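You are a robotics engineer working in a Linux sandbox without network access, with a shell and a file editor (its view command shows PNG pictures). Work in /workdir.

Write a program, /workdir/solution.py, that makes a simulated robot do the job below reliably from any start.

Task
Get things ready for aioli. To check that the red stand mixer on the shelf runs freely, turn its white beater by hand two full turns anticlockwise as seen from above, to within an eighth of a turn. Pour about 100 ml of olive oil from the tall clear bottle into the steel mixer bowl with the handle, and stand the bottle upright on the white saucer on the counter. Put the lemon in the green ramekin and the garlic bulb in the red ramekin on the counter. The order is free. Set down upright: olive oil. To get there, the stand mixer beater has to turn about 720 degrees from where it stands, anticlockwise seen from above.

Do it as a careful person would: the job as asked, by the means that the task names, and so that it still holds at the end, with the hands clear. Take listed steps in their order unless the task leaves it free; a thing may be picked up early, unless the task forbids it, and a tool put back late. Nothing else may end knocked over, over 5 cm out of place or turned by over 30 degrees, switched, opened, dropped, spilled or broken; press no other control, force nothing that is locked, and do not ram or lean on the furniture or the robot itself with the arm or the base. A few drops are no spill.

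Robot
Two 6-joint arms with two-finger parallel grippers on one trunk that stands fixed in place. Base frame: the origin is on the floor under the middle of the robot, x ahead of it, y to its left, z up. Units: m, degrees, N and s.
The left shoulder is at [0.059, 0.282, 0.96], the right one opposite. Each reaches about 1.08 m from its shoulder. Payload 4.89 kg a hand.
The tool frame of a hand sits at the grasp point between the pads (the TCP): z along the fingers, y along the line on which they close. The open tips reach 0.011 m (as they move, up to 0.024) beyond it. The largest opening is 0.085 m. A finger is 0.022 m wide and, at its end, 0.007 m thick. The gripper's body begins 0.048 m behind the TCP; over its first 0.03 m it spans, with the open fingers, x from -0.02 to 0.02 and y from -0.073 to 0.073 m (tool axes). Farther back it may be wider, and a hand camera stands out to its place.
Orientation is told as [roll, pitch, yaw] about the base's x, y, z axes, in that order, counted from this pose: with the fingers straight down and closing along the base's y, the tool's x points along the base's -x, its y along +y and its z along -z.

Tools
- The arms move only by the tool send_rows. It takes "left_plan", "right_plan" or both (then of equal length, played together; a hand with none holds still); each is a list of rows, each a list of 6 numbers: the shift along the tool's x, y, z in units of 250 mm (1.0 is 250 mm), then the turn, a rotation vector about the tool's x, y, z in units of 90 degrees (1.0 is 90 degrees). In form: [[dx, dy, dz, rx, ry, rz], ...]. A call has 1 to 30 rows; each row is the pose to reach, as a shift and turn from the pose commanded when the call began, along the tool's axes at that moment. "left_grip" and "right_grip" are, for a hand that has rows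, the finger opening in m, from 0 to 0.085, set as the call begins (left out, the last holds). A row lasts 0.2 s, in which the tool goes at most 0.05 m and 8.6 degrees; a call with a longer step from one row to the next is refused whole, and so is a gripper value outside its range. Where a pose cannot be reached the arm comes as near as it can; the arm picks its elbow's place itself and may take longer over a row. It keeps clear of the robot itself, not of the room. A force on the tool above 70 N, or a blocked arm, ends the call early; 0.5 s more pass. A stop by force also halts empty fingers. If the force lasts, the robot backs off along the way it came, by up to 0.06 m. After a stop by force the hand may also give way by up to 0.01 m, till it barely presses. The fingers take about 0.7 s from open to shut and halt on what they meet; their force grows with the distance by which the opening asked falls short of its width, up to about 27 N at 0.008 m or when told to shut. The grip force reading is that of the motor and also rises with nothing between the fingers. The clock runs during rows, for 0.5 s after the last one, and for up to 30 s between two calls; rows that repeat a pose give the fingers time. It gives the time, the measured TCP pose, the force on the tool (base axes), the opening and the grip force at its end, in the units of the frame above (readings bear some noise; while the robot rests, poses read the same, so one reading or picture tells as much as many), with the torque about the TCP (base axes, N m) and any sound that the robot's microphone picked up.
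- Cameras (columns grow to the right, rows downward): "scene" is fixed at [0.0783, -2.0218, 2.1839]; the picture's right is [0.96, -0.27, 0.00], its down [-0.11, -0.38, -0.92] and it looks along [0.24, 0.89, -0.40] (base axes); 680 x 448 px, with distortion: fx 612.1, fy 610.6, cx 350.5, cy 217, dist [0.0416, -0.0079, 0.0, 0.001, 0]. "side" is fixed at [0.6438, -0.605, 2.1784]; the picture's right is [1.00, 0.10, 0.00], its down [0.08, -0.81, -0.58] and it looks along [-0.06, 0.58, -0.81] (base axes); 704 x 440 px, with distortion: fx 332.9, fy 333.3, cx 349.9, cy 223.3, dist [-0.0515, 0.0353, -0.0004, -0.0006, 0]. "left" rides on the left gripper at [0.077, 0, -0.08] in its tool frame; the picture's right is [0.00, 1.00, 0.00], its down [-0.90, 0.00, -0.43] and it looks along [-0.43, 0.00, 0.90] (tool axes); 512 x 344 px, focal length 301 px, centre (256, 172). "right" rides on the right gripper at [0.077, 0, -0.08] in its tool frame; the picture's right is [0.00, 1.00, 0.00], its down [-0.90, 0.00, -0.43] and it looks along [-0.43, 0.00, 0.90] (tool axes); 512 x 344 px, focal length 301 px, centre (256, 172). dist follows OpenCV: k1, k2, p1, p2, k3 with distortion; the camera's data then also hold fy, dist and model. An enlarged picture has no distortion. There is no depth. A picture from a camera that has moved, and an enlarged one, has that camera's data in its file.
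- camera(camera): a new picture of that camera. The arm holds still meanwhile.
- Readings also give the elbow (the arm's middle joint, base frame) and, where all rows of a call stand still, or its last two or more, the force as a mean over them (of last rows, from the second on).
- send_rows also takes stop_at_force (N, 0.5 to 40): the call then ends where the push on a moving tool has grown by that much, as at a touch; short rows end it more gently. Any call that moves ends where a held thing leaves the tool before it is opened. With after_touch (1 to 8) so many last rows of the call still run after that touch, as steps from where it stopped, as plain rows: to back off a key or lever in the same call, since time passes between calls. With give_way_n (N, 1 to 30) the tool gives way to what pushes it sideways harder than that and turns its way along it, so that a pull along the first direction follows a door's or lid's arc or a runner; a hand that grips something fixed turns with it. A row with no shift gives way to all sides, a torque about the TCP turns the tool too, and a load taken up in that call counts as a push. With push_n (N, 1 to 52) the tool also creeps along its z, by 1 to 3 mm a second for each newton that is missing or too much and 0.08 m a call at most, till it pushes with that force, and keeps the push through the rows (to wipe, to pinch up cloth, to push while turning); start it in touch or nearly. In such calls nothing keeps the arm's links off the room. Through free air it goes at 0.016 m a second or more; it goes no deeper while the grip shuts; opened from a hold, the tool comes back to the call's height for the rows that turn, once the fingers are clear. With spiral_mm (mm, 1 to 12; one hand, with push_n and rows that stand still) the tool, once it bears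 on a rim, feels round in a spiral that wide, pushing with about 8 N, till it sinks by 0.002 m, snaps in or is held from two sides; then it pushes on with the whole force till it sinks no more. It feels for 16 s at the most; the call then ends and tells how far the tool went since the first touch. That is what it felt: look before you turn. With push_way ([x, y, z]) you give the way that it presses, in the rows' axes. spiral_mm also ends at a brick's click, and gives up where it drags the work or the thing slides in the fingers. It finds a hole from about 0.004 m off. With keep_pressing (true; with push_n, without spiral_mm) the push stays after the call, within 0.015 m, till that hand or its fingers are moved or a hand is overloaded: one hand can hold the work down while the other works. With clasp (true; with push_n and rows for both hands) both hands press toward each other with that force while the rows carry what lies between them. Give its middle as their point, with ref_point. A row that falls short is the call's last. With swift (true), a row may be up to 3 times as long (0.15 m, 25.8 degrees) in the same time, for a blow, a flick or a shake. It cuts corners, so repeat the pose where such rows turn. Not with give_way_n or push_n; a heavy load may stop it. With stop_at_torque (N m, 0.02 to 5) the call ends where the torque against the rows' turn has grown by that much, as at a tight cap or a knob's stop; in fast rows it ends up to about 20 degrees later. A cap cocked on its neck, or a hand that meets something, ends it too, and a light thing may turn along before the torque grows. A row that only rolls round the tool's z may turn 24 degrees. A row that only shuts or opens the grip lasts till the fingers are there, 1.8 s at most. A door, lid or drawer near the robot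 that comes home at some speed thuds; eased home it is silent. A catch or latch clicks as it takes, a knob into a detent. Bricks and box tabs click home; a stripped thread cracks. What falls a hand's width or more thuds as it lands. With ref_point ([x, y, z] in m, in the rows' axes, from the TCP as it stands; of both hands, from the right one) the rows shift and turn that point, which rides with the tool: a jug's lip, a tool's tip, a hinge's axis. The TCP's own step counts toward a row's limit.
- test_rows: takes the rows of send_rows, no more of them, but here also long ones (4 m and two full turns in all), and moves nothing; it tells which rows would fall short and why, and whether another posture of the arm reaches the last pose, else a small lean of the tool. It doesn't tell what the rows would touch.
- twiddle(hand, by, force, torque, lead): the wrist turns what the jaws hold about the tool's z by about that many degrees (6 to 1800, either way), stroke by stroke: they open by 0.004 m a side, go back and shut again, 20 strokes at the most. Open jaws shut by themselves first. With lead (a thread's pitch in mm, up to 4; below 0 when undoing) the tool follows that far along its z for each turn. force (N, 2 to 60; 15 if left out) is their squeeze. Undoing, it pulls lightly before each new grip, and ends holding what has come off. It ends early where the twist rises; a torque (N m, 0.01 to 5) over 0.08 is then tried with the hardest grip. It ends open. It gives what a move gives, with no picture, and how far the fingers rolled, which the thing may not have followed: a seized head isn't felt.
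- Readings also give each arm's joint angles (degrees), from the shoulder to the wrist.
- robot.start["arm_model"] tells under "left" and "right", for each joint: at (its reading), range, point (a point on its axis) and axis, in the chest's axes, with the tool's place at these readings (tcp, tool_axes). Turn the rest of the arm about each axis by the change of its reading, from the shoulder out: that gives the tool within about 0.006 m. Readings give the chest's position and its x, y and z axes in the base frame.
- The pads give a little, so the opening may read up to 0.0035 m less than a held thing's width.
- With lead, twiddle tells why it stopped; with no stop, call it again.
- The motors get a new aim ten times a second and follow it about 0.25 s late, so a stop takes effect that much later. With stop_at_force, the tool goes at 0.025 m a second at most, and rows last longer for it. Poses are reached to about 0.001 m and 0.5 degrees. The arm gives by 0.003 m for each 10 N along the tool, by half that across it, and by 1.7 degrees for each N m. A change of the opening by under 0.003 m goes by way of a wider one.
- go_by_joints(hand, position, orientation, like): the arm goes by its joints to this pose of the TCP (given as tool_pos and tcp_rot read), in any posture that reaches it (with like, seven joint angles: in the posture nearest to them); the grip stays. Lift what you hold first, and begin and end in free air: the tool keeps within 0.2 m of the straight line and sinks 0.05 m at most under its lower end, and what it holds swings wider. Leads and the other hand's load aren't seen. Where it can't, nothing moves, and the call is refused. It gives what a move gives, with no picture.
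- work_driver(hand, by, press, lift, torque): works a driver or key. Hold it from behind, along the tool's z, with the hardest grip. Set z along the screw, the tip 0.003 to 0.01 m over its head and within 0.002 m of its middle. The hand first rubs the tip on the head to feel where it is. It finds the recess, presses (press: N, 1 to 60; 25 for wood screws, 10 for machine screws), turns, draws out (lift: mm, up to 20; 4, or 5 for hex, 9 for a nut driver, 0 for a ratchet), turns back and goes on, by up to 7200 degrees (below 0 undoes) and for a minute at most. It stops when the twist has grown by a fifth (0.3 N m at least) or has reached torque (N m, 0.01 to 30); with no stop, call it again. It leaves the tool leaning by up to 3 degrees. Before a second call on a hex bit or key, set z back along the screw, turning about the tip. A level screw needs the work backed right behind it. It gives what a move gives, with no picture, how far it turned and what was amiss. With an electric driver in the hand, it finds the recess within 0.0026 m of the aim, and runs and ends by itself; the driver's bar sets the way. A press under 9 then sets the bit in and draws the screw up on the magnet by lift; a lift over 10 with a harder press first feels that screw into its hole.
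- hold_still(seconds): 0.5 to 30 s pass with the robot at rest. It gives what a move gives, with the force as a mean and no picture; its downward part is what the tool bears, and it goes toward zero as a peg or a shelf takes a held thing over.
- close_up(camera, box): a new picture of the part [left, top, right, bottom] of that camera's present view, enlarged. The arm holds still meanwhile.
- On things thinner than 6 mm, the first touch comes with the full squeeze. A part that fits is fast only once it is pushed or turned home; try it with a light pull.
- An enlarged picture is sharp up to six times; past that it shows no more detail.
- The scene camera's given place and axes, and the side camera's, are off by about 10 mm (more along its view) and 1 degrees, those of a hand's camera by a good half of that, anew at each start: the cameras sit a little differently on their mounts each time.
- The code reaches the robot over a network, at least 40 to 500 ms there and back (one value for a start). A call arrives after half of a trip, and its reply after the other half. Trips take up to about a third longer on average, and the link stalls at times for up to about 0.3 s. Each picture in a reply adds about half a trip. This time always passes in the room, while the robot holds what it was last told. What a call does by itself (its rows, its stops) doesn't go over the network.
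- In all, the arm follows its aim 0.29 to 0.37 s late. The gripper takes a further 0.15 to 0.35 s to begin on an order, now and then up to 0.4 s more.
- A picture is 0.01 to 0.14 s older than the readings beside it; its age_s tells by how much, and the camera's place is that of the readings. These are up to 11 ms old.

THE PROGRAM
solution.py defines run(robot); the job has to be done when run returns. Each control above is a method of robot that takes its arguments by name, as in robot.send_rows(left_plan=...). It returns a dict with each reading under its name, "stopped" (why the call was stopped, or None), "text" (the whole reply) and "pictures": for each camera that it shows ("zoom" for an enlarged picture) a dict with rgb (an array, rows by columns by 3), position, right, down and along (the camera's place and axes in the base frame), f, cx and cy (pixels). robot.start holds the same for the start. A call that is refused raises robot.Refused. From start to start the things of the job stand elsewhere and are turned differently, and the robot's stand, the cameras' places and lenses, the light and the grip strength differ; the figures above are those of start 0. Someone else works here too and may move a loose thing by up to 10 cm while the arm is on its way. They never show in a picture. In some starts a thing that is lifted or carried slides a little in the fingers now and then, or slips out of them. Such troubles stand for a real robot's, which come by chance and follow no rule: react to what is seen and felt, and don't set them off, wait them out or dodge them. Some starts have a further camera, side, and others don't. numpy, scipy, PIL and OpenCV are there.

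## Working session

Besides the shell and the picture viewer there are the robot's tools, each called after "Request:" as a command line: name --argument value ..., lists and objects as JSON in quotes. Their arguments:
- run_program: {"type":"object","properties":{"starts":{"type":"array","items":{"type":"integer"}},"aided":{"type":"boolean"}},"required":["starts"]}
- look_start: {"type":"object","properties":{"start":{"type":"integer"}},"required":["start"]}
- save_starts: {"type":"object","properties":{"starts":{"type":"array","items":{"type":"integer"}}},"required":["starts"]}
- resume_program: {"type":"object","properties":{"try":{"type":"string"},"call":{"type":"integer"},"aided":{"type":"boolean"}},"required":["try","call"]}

Start 0 reads:
clock: 0.0
left_tool_pos: [0.5128, 0.2819, 1.2295]
left_tcp_rot: [0.0, 0.0, 0.0]
left_wrist_force: [0.1, -0.7, 0.6]
left_ft_torque: [-0.01, 0.02, 0.01]
left_gripper_width: 0.0852
left_finger_force: 0.1
left_joint angles: [0.5, -3.8, 0.0, 80.9, 77.1, 90.0, 0.5]
left_elbow: [0.0284, 0.4113, 1.3831]
right_tool_pos: [0.5128, -0.282, 1.2299]
right_tcp_rot: [0.0, 0.0, 0.0]
right_wrist_force: [0.5, 0.5, 0.5]
right_ft_torque: [0.01, -0.01, -0.01]
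right_gripper_width: 0.0853
right_finger_force: 0.1
right_joint angles: [0.5, -3.8, 0.0, 80.9, 77.1, 90.0, 0.5]
right_elbow: [0.0335, -0.4138, 1.3863]
chest position: [0.0001, -0.0, 0.9599]
chest axes: [[1.0, 0.0, 0.0], [0.0, 1.0, 0.0], [0.0, 0.0, 1.0]]
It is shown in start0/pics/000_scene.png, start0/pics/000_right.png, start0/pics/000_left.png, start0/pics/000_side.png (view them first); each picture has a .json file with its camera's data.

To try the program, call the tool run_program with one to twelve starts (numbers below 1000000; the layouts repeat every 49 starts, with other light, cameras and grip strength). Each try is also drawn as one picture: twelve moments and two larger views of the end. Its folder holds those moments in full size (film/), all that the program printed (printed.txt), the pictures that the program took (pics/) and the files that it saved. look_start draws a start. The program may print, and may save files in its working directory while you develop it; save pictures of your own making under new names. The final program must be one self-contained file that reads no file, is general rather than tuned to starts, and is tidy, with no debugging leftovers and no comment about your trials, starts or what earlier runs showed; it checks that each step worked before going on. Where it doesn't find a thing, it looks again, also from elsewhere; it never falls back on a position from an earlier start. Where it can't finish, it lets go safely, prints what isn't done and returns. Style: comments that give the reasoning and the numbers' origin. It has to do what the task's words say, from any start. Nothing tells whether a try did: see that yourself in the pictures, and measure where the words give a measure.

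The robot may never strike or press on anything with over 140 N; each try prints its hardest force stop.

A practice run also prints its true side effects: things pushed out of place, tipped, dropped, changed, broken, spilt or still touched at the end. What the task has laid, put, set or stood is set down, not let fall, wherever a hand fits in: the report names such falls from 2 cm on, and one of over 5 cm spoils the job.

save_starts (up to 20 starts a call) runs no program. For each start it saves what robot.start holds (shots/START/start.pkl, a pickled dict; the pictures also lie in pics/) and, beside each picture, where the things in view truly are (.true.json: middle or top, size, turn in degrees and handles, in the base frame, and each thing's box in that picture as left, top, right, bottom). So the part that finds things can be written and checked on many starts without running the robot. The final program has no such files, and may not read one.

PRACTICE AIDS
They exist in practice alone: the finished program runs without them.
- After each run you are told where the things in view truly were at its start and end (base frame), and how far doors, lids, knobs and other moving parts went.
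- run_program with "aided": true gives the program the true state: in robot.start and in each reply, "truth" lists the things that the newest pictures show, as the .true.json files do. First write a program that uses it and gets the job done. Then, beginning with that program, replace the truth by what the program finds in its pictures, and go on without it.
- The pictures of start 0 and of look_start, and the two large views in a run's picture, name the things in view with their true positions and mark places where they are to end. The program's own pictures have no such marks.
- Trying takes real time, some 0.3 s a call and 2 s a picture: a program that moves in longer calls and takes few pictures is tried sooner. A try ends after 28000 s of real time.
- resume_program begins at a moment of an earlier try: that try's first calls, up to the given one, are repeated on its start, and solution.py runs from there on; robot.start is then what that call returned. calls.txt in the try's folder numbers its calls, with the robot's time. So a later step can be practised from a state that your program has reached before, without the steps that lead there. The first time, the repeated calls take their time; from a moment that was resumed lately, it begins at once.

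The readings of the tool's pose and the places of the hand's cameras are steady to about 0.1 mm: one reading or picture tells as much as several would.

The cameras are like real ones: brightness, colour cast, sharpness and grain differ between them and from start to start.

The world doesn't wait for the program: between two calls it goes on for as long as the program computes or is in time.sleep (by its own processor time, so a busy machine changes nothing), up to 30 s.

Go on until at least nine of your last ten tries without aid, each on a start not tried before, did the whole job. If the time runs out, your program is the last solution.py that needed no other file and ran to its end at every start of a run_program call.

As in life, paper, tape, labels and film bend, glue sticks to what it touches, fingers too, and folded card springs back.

```bash
cd /workdir; ls -laR . | head -50; cat start0/pics/*.json; nproc; free -g; python3 -c "import cv2, scipy, numpy, sys; print(cv2.__version__, scipy.__version__, numpy.__version__, sys.version)"; pip list 2>/dev/null
```

```text
.:
total 16
drwxr-xr-x  4 agent agent 4096 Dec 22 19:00 .
drwxr-xr-x 22 root  root  4096 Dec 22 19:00 ..
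drwxr-xr-x  2 agent agent 4096 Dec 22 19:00 pics
drwxr-xr-x  3 agent agent 4096 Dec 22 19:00 start0

./pics:
total 8
drwxr-xr-x 2 agent agent 4096 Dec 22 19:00 .
drwxr-xr-x 4 agent agent 4096 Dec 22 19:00 ..

./start0:
total 12
drwxr-xr-x 3 agent agent 4096 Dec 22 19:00 .
drwxr-xr-x 4 agent agent 4096 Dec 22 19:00 ..
drwxr-xr-x 2 agent agent 4096 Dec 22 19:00 pics

./start0/pics:
total 1396
drwxr-xr-x 2 agent agent   4096 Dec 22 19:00 .
drwxr-xr-x 3 agent agent   4096 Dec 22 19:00 ..
-rw-r--r-- 1 agent agent    196 Jan  1  1970 000_left.json
-rw-r--r-- 1 agent agent 238194 Jan  1  1970 000_left.png
-rw-r--r-- 1 agent agent    198 Jan  1  1970 000_right.json
-rw-r--r-- 1 agent agent 233337 Jan  1  1970 000_right.png
-rw-r--r-- 1 agent agent    273 Jan  1  1970 000_scene.json
-rw-r--r-- 1 agent agent 475089 Jan  1  1970 000_scene.png
-rw-r--r-- 1 agent agent    275 Jan  1  1970 000_side.json
-rw-r--r-- 1 agent agent 451215 Jan  1  1970 000_side.png
{"position": [0.4356, 0.282, 1.3096], "right": [0.0028, 1.0, -0.0006], "down": [0.9024, -0.0022, 0.4308], "along": [0.4308, -0.0017, -0.9024], "f": 300.9, "cx": 256.0, "cy": 172.0, "age_s": 0.019}{"position": [0.4358, -0.2825, 1.3099], "right": [0.0027, 1.0, -0.0007], "down": [0.9022, -0.0022, 0.4313], "along": [0.4313, -0.0017, -0.9022], "f": 300.9, "cx": 256.0, "cy": 172.0, "age_s": 0.031}{"position": [0.0783, -2.0218, 2.1839], "right": [0.9642, -0.2652, 0.0], "down": [-0.1051, -0.3822, -0.9181], "along": [0.2435, 0.8852, -0.3964], "f": 612.1, "cx": 350.5, "cy": 217.0, "fy": 610.6, "dist": [0.0416, -0.0079, 0.0, 0.001, 0], "model": "radial", "age_s": 0.044}{"position": [0.6438, -0.605, 2.1784], "right": [0.9951, 0.0987, 0.0], "down": [0.0802, -0.8078, -0.584], "along": [-0.0577, 0.5811, -0.8118], "f": 332.9, "cx": 349.9, "cy":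 223.3, "fy": 333.3, "dist": [-0.0515, 0.0353, -0.0004, -0.0006, 0], "model": "radial", "age_s": 0.07}2
               total        used        free      shared  buff/cache   available
Mem:               3           0           3           0           0           3
Swap:              0           0           0
4.12.0 1.16.1 2.3.5 3.13.15 (main, Aug  5 2026, 12:25:43) [GCC 15.3.0]
```

View /workdir/start0/pics/000_scene.png

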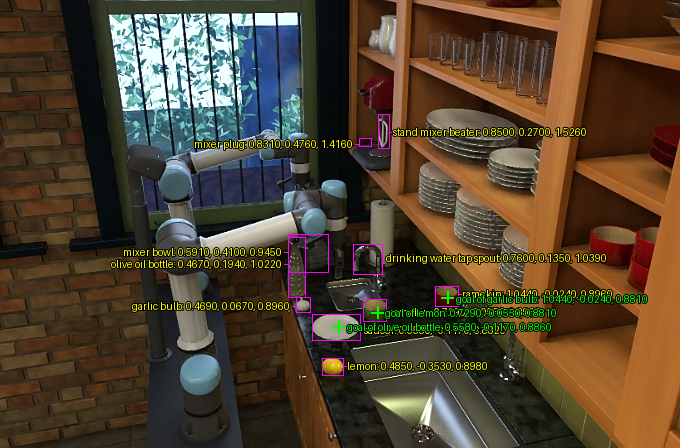

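View /workdir/start0/pics/000_side.png

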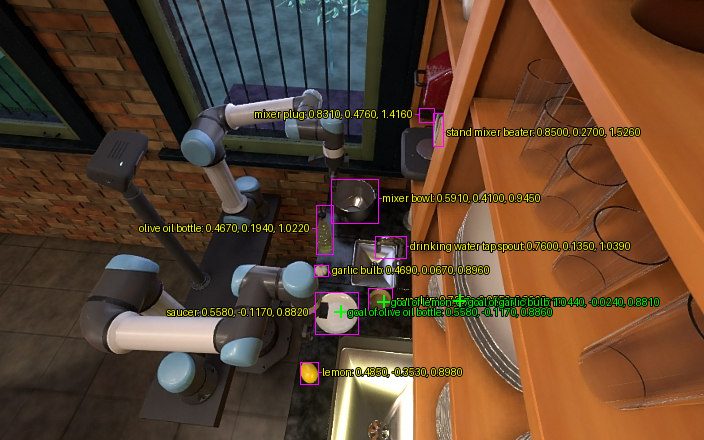

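View /workdir/start0/pics/000_left.png

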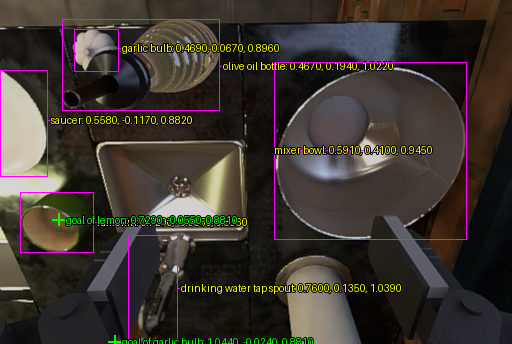

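View /workdir/start0/pics/000_right.png

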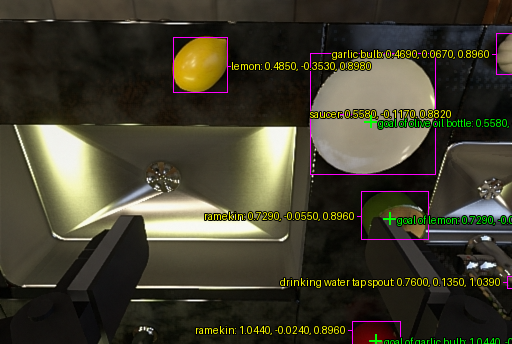

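Request:
save_starts --starts '[0,1,2,3,4,5,6,7,8,9,10,11,12,13,14,15,16,17,18,19]'

```text
shots/0: start.pkl, pics/000_scene.true.json, pics/000_right.true.json, pics/000_left.true.json, pics/000_side.true.json
shots/1: start.pkl, pics/000_scene.true.json, pics/000_right.true.json, pics/000_left.true.json, pics/000_side.true.json
shots/2: start.pkl, pics/000_scene.true.json, pics/000_right.true.json, pics/000_left.true.json, pics/000_side.true.json
shots/3: start.pkl, pics/000_scene.true.json, pics/000_right.true.json, pics/000_left.true.json, pics/000_side.true.json
shots/4: start.pkl, pics/000_scene.true.json, pics/000_right.true.json, pics/000_left.true.json, pics/000_side.true.json
shots/5: start.pkl, pics/000_scene.true.json, pics/000_right.true.json, pics/000_left.true.json, pics/000_side.true.json
shots/6: start.pkl, pics/000_scene.true.json, pics/000_right.true.json, pics/000_left.true.json, pics/000_side.true.json
shots/7: start.pkl, pics/000_scene.true.json, pics/000_right.true.json, pics/000_left.true.json, pics/000_side.true.json
shots/8: start.pkl, pics/000_scene.true.json, pics/000_right.true.json, pics/000_left.true.json, pics/000_side.true.json
shots/9: start.pkl, pics/000_scene.true.json, pics/000_right.true.json, pics/000_left.true.json, pics/000_side.true.json
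shots/10: start.pkl, pics/000_scene.true.json, pics/000_right.true.json, pics/000_left.true.json, pics/000_side.true.json
shots/11: start.pkl, pics/000_scene.true.json, pics/000_right.true.json, pics/000_left.true.json, pics/000_side.true.json
shots/12: start.pkl, pics/000_scene.true.json, pics/000_right.true.json, pics/000_left.true.json, pics/000_side.true.json
shots/13: start.pkl, pics/000_scene.true.json, pics/000_right.true.json, pics/000_left.true.json, pics/000_side.true.json
shots/14: start.pkl, pics/000_scene.true.json, pics/000_right.true.json, pics/000_left.true.json, pics/000_side.true.json
shots/15: start.pkl, pics/000_scene.true.json, pics/000_right.true.json, pics/000_left.true.json, pics/000_side.true.json
shots/16: start.pkl, pics/000_scene.true.json, pics/000_right.true.json, pics/000_left.true.json, pics/000_side.true.json
shots/17: start.pkl, pics/000_scene.true.json, pics/000_right.true.json, pics/000_left.true.json, pics/000_side.true.json
shots/18: start.pkl, pics/000_scene.true.json, pics/000_right.true.json, pics/000_left.true.json, pics/000_side.true.json
shots/19: start.pkl, pics/000_scene.true.json, pics/000_right.true.json, pics/000_left.true.json, pics/000_side.true.json
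```

```bash
cd /workdir; ls shots/0 shots/0/pics; cat shots/0/pics/*.true.json; python3 -c "
import pickle
d=pickle.load(open('shots/0/start.pkl','rb'))
for k,v in d.items():
    if k=='pictures':
        for c,p in v.items(): print(c,{a:(b if a!='rgb' else b.shape) for a,b in p.items()})
    else: print(k,repr(v))
"
```

```text
shots/0:
pics
start.pkl

shots/0/pics:
000_left.json
000_left.png
000_left.true.json
000_right.json
000_right.png
000_right.true.json
000_scene.json
000_scene.png
000_scene.true.json
000_side.json
000_side.png
000_side.true.json
{"time_s": 0.0, "things": [{"name": "stand mixer beater", "centre": [0.85, 0.27, 1.526], "moves": "turns", "axis": [0.0, 0.0, 1.0], "pivot": [0.85, 0.27, 1.583], "now": 0.0, "shut_open": [0.0, 180.0]}, {"name": "olive oil bottle", "centre": [0.467, 0.194, 1.022], "size": [0.069, 0.069, 0.305], "yaw": 75.0, "tilt": 0, "foot_top_z": [0.87, 1.175], "box": [62, 19, 219, 110]}, {"name": "mixer bowl", "centre": [0.591, 0.41, 0.945], "size": [0.237, 0.2, 0.15], "yaw": 31.0, "tilt": 0, "foot_top_z": [0.87, 1.02], "handles": [[0.686, 0.468, 0.97]], "box": [274, 62, 466, 239]}, {"name": "saucer", "centre": [0.558, -0.117, 0.882], "size": [0.176, 0.176, 0.025], "yaw": -84.0, "tilt": 0, "foot_top_z": [0.87, 0.895], "box": [0, 70, 47, 176]}, {"name": "lemon", "centre": [0.485, -0.353, 0.898], "size": [0.084, 0.058, 0.057], "yaw": -48.0, "tilt": 0, "foot_top_z": [0.87, 0.927]}, {"name": "ramekin", "centre": [0.729, -0.055, 0.896], "size": [0.092, 0.092, 0.052], "yaw": 2.0, "tilt": 0, "foot_top_z": [0.87, 0.922], "box": [20, 192, 93, 252]}, {"name": "garlic bulb", "centre": [0.469, 0.067, 0.896], "size": [0.056, 0.056, 0.051], "yaw": -69.0, "tilt": 0, "foot_top_z": [0.87, 0.921], "box": [74, 29, 118, 71]}, {"name": "ramekin", "centre":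 [1.044, -0.024, 0.896], "size": [0.092, 0.092, 0.052], "yaw": -167.0, "tilt": 0, "foot_top_z": [0.87, 0.922]}, {"name": "drinking water tap spout", "centre": [0.76, 0.135, 1.039], "handles": [[0.705, 0.135, 1.012]], "moves": "turns", "axis": [0.0, 0.0, 1.0], "pivot": [0.804, 0.135, 0.96], "now": 0.0, "shut_open": [0.0, 60.0], "box": [128, 235, 177, 344]}, {"name": "mixer plug", "centre": [0.831, 0.476, 1.416], "size": [0.036, 0.04, 0.043], "yaw": 90.0, "tilt": 8, "foot_top_z": [1.392, 1.44]}]}{"time_s": 0.0, "things": [{"name": "stand mixer beater", "centre": [0.85, 0.27, 1.526], "moves": "turns", "axis": [0.0, 0.0, 1.0], "pivot": [0.85, 0.27, 1.583], "now": 0.0, "shut_open": [0.0, 180.0]}, {"name": "olive oil bottle", "centre": [0.467, 0.194, 1.022], "size": [0.069, 0.069, 0.305], "yaw": 75.0, "tilt": 0, "foot_top_z": [0.87, 1.175]}, {"name": "mixer bowl", "centre": [0.591, 0.41, 0.945], "size": [0.237, 0.2, 0.15], "yaw": 31.0, "tilt": 0, "foot_top_z": [0.87, 1.02], "handles": [[0.686, 0.468, 0.97]]}, {"name": "saucer", "centre": [0.558, -0.117, 0.882], "size": [0.176, 0.176, 0.025], "yaw": -84.0, "tilt": 0, "foot_top_z": [0.87, 0.895], "box": [310, 53, 435, 174]}, {"name": "lemon", "centre": [0.485, -0.353, 0.898], "size": [0.084, 0.058, 0.057], "yaw": -48.0, "tilt": 0, "foot_top_z": [0.87, 0.927], "box": [173, 37, 227, 92]}, {"name": "ramekin", "centre": [0.729, -0.055, 0.896], "size": [0.092, 0.092, 0.052], "yaw": 2.0, "tilt": 0, "foot_top_z": [0.87, 0.922], "box": [361, 191, 428, 239]}, {"name": "garlic bulb", "centre": [0.469, 0.067, 0.896], "size": [0.056, 0.056, 0.051], "yaw": -69.0, "tilt": 0, "foot_top_z": [0.87, 0.921], "box": [496, 33, 512, 74]}, {"name": "ramekin", "centre": [1.044, -0.024, 0.896], "size": [0.092, 0.092, 0.052], "yaw": -167.0, "tilt": 0, "foot_top_z":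 [0.87, 0.922], "box": [352, 321, 400, 344]}, {"name": "drinking water tap spout", "centre": [0.76, 0.135, 1.039], "handles": [[0.705, 0.135, 1.012]], "moves": "turns", "axis": [0.0, 0.0, 1.0], "pivot": [0.804, 0.135, 0.96], "now": 0.0, "shut_open": [0.0, 60.0], "box": [507, 276, 512, 288]}, {"name": "mixer plug", "centre": [0.831, 0.476, 1.416], "size": [0.036, 0.04, 0.043], "yaw": 90.0, "tilt": 8, "foot_top_z": [1.392, 1.44]}]}{"time_s": 0.0, "things": [{"name": "stand mixer beater", "centre": [0.85, 0.27, 1.526], "moves": "turns", "axis": [0.0, 0.0, 1.0], "pivot": [0.85, 0.27, 1.583], "now": 0.0, "shut_open": [0.0, 180.0], "box": [378, 114, 389, 148]}, {"name": "olive oil bottle", "centre": [0.467, 0.194, 1.022], "size": [0.069, 0.069, 0.305], "yaw": 75.0, "tilt": 0, "foot_top_z": [0.87, 1.175], "box": [288, 237, 305, 297]}, {"name": "mixer bowl", "centre": [0.591, 0.41, 0.945], "size": [0.237, 0.2, 0.15], "yaw": 31.0, "tilt": 0, "foot_top_z": [0.87, 1.02], "handles": [[0.686, 0.468, 0.97]], "box": [288, 234, 328, 272]}, {"name": "saucer", "centre": [0.558, -0.117, 0.882], "size": [0.176, 0.176, 0.025], "yaw": -84.0, "tilt": 0, "foot_top_z": [0.87, 0.895], "box": [312, 314, 360, 340]}, {"name": "lemon", "centre": [0.485, -0.353, 0.898], "size": [0.084, 0.058, 0.057], "yaw": -48.0, "tilt": 0, "foot_top_z": [0.87, 0.927], "box": [322, 358, 343, 375]}, {"name": "ramekin", "centre": [0.729, -0.055, 0.896], "size": [0.092, 0.092, 0.052], "yaw": 2.0, "tilt": 0, "foot_top_z": [0.87, 0.922], "box": [363, 299, 386, 321]}, {"name": "garlic bulb", "centre": [0.469, 0.067, 0.896], "size": [0.056, 0.056, 0.051], "yaw": -69.0, "tilt": 0, "foot_top_z": [0.87, 0.921], "box": [296, 297, 310, 312]}, {"name": "ramekin", "centre": [1.044, -0.024, 0.896], "size": [0.092, 0.092, 0.052], "yaw":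 -167.0, "tilt": 0, "foot_top_z": [0.87, 0.922], "box": [435, 286, 458, 306]}, {"name": "drinking water tap spout", "centre": [0.76, 0.135, 1.039], "handles": [[0.705, 0.135, 1.012]], "moves": "turns", "axis": [0.0, 0.0, 1.0], "pivot": [0.804, 0.135, 0.96], "now": 0.0, "shut_open": [0.0, 60.0], "box": [353, 244, 382, 274]}, {"name": "mixer plug", "centre": [0.831, 0.476, 1.416], "size": [0.036, 0.04, 0.043], "yaw": 90.0, "tilt": 8, "foot_top_z": [1.392, 1.44], "box": [359, 138, 371, 146]}]}{"time_s": 0.0, "things": [{"name": "stand mixer beater", "centre": [0.85, 0.27, 1.526], "moves": "turns", "axis": [0.0, 0.0, 1.0], "pivot": [0.85, 0.27, 1.583], "now": 0.0, "shut_open": [0.0, 180.0], "box": [433, 113, 443, 146]}, {"name": "olive oil bottle", "centre": [0.467, 0.194, 1.022], "size": [0.069, 0.069, 0.305], "yaw": 75.0, "tilt": 0, "foot_top_z": [0.87, 1.175], "box": [316, 205, 333, 254]}, {"name": "mixer bowl", "centre": [0.591, 0.41, 0.945], "size": [0.237, 0.2, 0.15], "yaw": 31.0, "tilt": 0, "foot_top_z": [0.87, 1.02], "handles": [[0.686, 0.468, 0.97]], "box": [331, 179, 378, 223]}, {"name": "saucer", "centre": [0.558, -0.117, 0.882], "size": [0.176, 0.176, 0.025], "yaw": -84.0, "tilt": 0, "foot_top_z": [0.87, 0.895], "box": [315, 292, 358, 334]}, {"name": "lemon", "centre": [0.485, -0.353, 0.898], "size": [0.084, 0.058, 0.057], "yaw": -48.0, "tilt": 0, "foot_top_z": [0.87, 0.927], "box": [300, 362, 318, 384]}, {"name": "ramekin", "centre": [0.729, -0.055, 0.896], "size": [0.092, 0.092, 0.052], "yaw": 2.0, "tilt": 0, "foot_top_z": [0.87, 0.922], "box": [368, 288, 392, 314]}, {"name": "garlic bulb", "centre": [0.469, 0.067, 0.896], "size": [0.056, 0.056, 0.051], "yaw": -69.0, "tilt": 0, "foot_top_z": [0.87, 0.921], "box": [314, 265, 328, 276]}, {"name": "ramekin", "centre":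 [1.044, -0.024, 0.896], "size": [0.092, 0.092, 0.052], "yaw": -167.0, "tilt": 0, "foot_top_z": [0.87, 0.922]}, {"name": "drinking water tap spout", "centre": [0.76, 0.135, 1.039], "handles": [[0.705, 0.135, 1.012]], "moves": "turns", "axis": [0.0, 0.0, 1.0], "pivot": [0.804, 0.135, 0.96], "now": 0.0, "shut_open": [0.0, 60.0], "box": [375, 236, 406, 258]}, {"name": "mixer plug", "centre": [0.831, 0.476, 1.416], "size": [0.036, 0.04, 0.043], "yaw": 90.0, "tilt": 8, "foot_top_z": [1.392, 1.44], "box": [419, 108, 434, 122]}]}stopped None
text 'clock: 0.0\nleft_tool_pos: [0.5128, 0.2819, 1.2295]\nleft_tcp_rot: [0.0, 0.0, 0.0]\nleft_wrist_force: [0.1, -0.7, 0.6]\nleft_ft_torque: [-0.01, 0.02, 0.01]\nleft_gripper_width: 0.0852\nleft_finger_force: 0.1\nleft_joint angles: [0.5, -3.8, 0.0, 80.9, 77.1, 90.0, 0.5]\nleft_elbow: [0.0284, 0.4113, 1.3831]\nright_tool_pos: [0.5128, -0.282, 1.2299]\nright_tcp_rot: [0.0, 0.0, 0.0]\nright_wrist_force: [0.5, 0.5, 0.5]\nright_ft_torque: [0.01, -0.01, -0.01]\nright_gripper_width: 0.0853\nright_finger_force: 0.1\nright_joint angles: [0.5, -3.8, 0.0, 80.9, 77.1, 90.0, 0.5]\nright_elbow: [0.0335, -0.4138, 1.3863]\nchest position: [0.0001, -0.0, 0.9599]\nchest axes: [[1.0, 0.0, 0.0], [0.0, 1.0, 0.0], [0.0, 0.0, 1.0]]'
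clock 0.0
left_tool_pos [0.5128, 0.2819, 1.2295]
left_tcp_rot [0.0, 0.0, 0.0]
left_wrist_force [0.1, -0.7, 0.6]
left_ft_torque [-0.01, 0.02, 0.01]
left_gripper_width 0.0852
left_finger_force 0.1
left_joint angles [0.5, -3.8, 0.0, 80.9, 77.1, 90.0, 0.5]
left_elbow [0.0284, 0.4113, 1.3831]
right_tool_pos [0.5128, -0.282, 1.2299]
right_tcp_rot [0.0, 0.0, 0.0]
right_wrist_force [0.5, 0.5, 0.5]
right_ft_torque [0.01, -0.01, -0.01]
right_gripper_width 0.0853
right_finger_force 0.1
right_joint angles [0.5, -3.8, 0.0, 80.9, 77.1, 90.0, 0.5]
right_elbow [0.0335, -0.4138, 1.3863]
chest position [0.0001, -0.0, 0.9599]
chest axes [[1.0, 0.0, 0.0], [0.0, 1.0, 0.0], [0.0, 0.0, 1.0]]
scene {'position': array([ 0.0783, -2.0218,  2.1839]), 'right': array([ 0.9642, -0.2652,  0.    ]), 'down': array([-0.1051, -0.3822, -0.9181]), 'along': array([ 0.2435,  0.8852, -0.3964]), 'f': 612.1, 'cx': 350.5, 'cy': 217.0, 'fy': 610.6, 'dist': array([ 0.0416, -0.0079,  0.    ,  0.001 ,  0.    ]), 'model': 'radial', 'age_s': 0.044, 'rgb': (448, 680, 3)}
right {'position': array([ 0.4358, -0.2825,  1.3099]), 'right': array([ 2.7e-03,  1.0e+00, -7.0e-04]), 'down': array([ 0.9022, -0.0022,  0.4313]), 'along': array([ 0.4313, -0.0017, -0.9022]), 'f': 300.9, 'cx': 256.0, 'cy': 172.0, 'age_s': 0.031, 'rgb': (344, 512, 3)}
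left {'position': array([0.4356, 0.282 , 1.3096]), 'right': array([ 2.8e-03,  1.0e+00, -6.0e-04]), 'down': array([ 0.9024, -0.0022,  0.4308]), 'along': array([ 0.4308, -0.0017, -0.9024]), 'f': 300.9, 'cx': 256.0, 'cy': 172.0, 'age_s': 0.019, 'rgb': (344, 512, 3)}
side {'position': array([ 0.6438, -0.605 ,  2.1784]), 'right': array([0.9951, 0.0987, 0.    ]), 'down': array([ 0.0802, -0.8078, -0.584 ]), 'along': array([-0.0577,  0.5811, -0.8118]), 'f': 332.9, 'cx': 349.9, 'cy': 223.3, 'fy': 333.3, 'dist': array([-0.0515,  0.0353, -0.0004, -0.0006,  0.    ]), 'model': 'radial', 'age_s': 0.07, 'rgb': (440, 704, 3)}
arm_model {'left': {'at': [0.51, -3.8, 0.0, 80.9, 77.1, 90.0, 0.51], 'range': [[-170.0, 170.0], [-95.0, 112.0], [0.0, 0.0], [2.0, 164.0], [-66.0, 273.0], [-170.0, 170.0], [-175.0, 175.0]], 'point': [[0.06, 0.42, 0.0], [0.0588, 0.282, 0.0], [0.0588, 0.282, 0.0], [0.0318, 0.4132, 0.4241], [0.4138, 0.4099, 0.5116], [0.4127, 0.2829, 0.5116], [0.5127, 0.282, 0.4116]], 'axis': [[0.0, 0.0, -1.0], [0.0089, 1.0, 0.0], [0.0, 0.0, 0.0], [0.0089, 1.0, 0.0], [-0.0089, -1.0, 0.0], [1.0, -0.0089, 0.0], [0.0, 0.0, 1.0]], 'slides': [False, False, False, False, False, False, False], 'tcp': [0.5127, 0.282, 0.2695], 'tool_axes': [[-1.0, 0.0, 0.0], [0.0, 1.0, 0.0], [0.0, 0.0, -1.0]]}, 'right': {'at': [0.49, -3.81, 0.0, 80.91, 77.13, 90.0, 0.5], 'range': [[-170.0, 170.0], [-95.0, 112.0], [0.0, 0.0], [2.0, 164.0], [-66.0, 273.0], [-170.0, 170.0], [-175.0, 175.0]], 'point': [[0.06, -0.42, 0.0], [0.0588, -0.282, 0.0], [0.0588, -0.282, 0.0], [0.0317, -0.4132, 0.4241], [0.4138, -0.41, 0.5116], [0.4127, -0.283, 0.5116], [0.5128, -0.2821, 0.4116]], 'axis': [[0.0, 0.0, 1.0], [-0.0086, 1.0, 0.0], [0.0, 0.0, 0.0], [-0.0086, 1.0, 0.0], [0.0086, -1.0, 0.0], [-1.0, -0.0086, -0.0006], [0.0006, 0.0001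, -1.0]], 'slides': [False, False, False, False, False, False, False], 'tcp': [0.5128, -0.2821, 0.2696], 'tool_axes': [[-1.0, 0.0001, -0.0006], [0.0001, 1.0, 0.0001], [0.0006, 0.0001, -1.0]]}}
```

Request:
save_starts --starts '[20,21,22,23,24,25,26,27,28,29,30,31,32,33,34,35,36,37,38,39]'

```text
shots/20: start.pkl, pics/000_scene.true.json, pics/000_right.true.json, pics/000_left.true.json, pics/000_side.true.json
shots/21: start.pkl, pics/000_scene.true.json, pics/000_right.true.json, pics/000_left.true.json, pics/000_side.true.json
shots/22: start.pkl, pics/000_scene.true.json, pics/000_right.true.json, pics/000_left.true.json, pics/000_side.true.json
shots/23: start.pkl, pics/000_scene.true.json, pics/000_right.true.json, pics/000_left.true.json, pics/000_side.true.json
shots/24: start.pkl, pics/000_scene.true.json, pics/000_right.true.json, pics/000_left.true.json, pics/000_side.true.json
shots/25: start.pkl, pics/000_scene.true.json, pics/000_right.true.json, pics/000_left.true.json, pics/000_side.true.json
shots/26: start.pkl, pics/000_scene.true.json, pics/000_right.true.json, pics/000_left.true.json, pics/000_side.true.json
shots/27: start.pkl, pics/000_scene.true.json, pics/000_right.true.json, pics/000_left.true.json, pics/000_side.true.json
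shots/28: start.pkl, pics/000_scene.true.json, pics/000_right.true.json, pics/000_left.true.json, pics/000_side.true.json
shots/29: start.pkl, pics/000_scene.true.json, pics/000_right.true.json, pics/000_left.true.json, pics/000_side.true.json
shots/30: start.pkl, pics/000_scene.true.json, pics/000_right.true.json, pics/000_left.true.json, pics/000_side.true.json
shots/31: start.pkl, pics/000_scene.true.json, pics/000_right.true.json, pics/000_left.true.json, pics/000_side.true.json
shots/32: start.pkl, pics/000_scene.true.json, pics/000_right.true.json, pics/000_left.true.json, pics/000_side.true.json
shots/33: start.pkl, pics/000_scene.true.json, pics/000_right.true.json, pics/000_left.true.json, pics/000_side.true.json
shots/34: start.pkl, pics/000_scene.true.json, pics/000_right.true.json, pics/000_left.true.json, pics/000_side.true.json
shots/35: start.pkl, pics/000_scene.true.json, pics/000_right.true.json, pics/000_left.true.json, pics/000_side.true.json
shots/36: start.pkl, pics/000_scene.true.json, pics/000_right.true.json, pics/000_left.true.json, pics/000_side.true.json
shots/37: start.pkl, pics/000_scene.true.json, pics/000_right.true.json, pics/000_left.true.json, pics/000_side.true.json
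shots/38: start.pkl, pics/000_scene.true.json, pics/000_right.true.json, pics/000_left.true.json, pics/000_side.true.json
shots/39: start.pkl, pics/000_scene.true.json, pics/000_right.true.json, pics/000_left.true.json, pics/000_side.true.json
```

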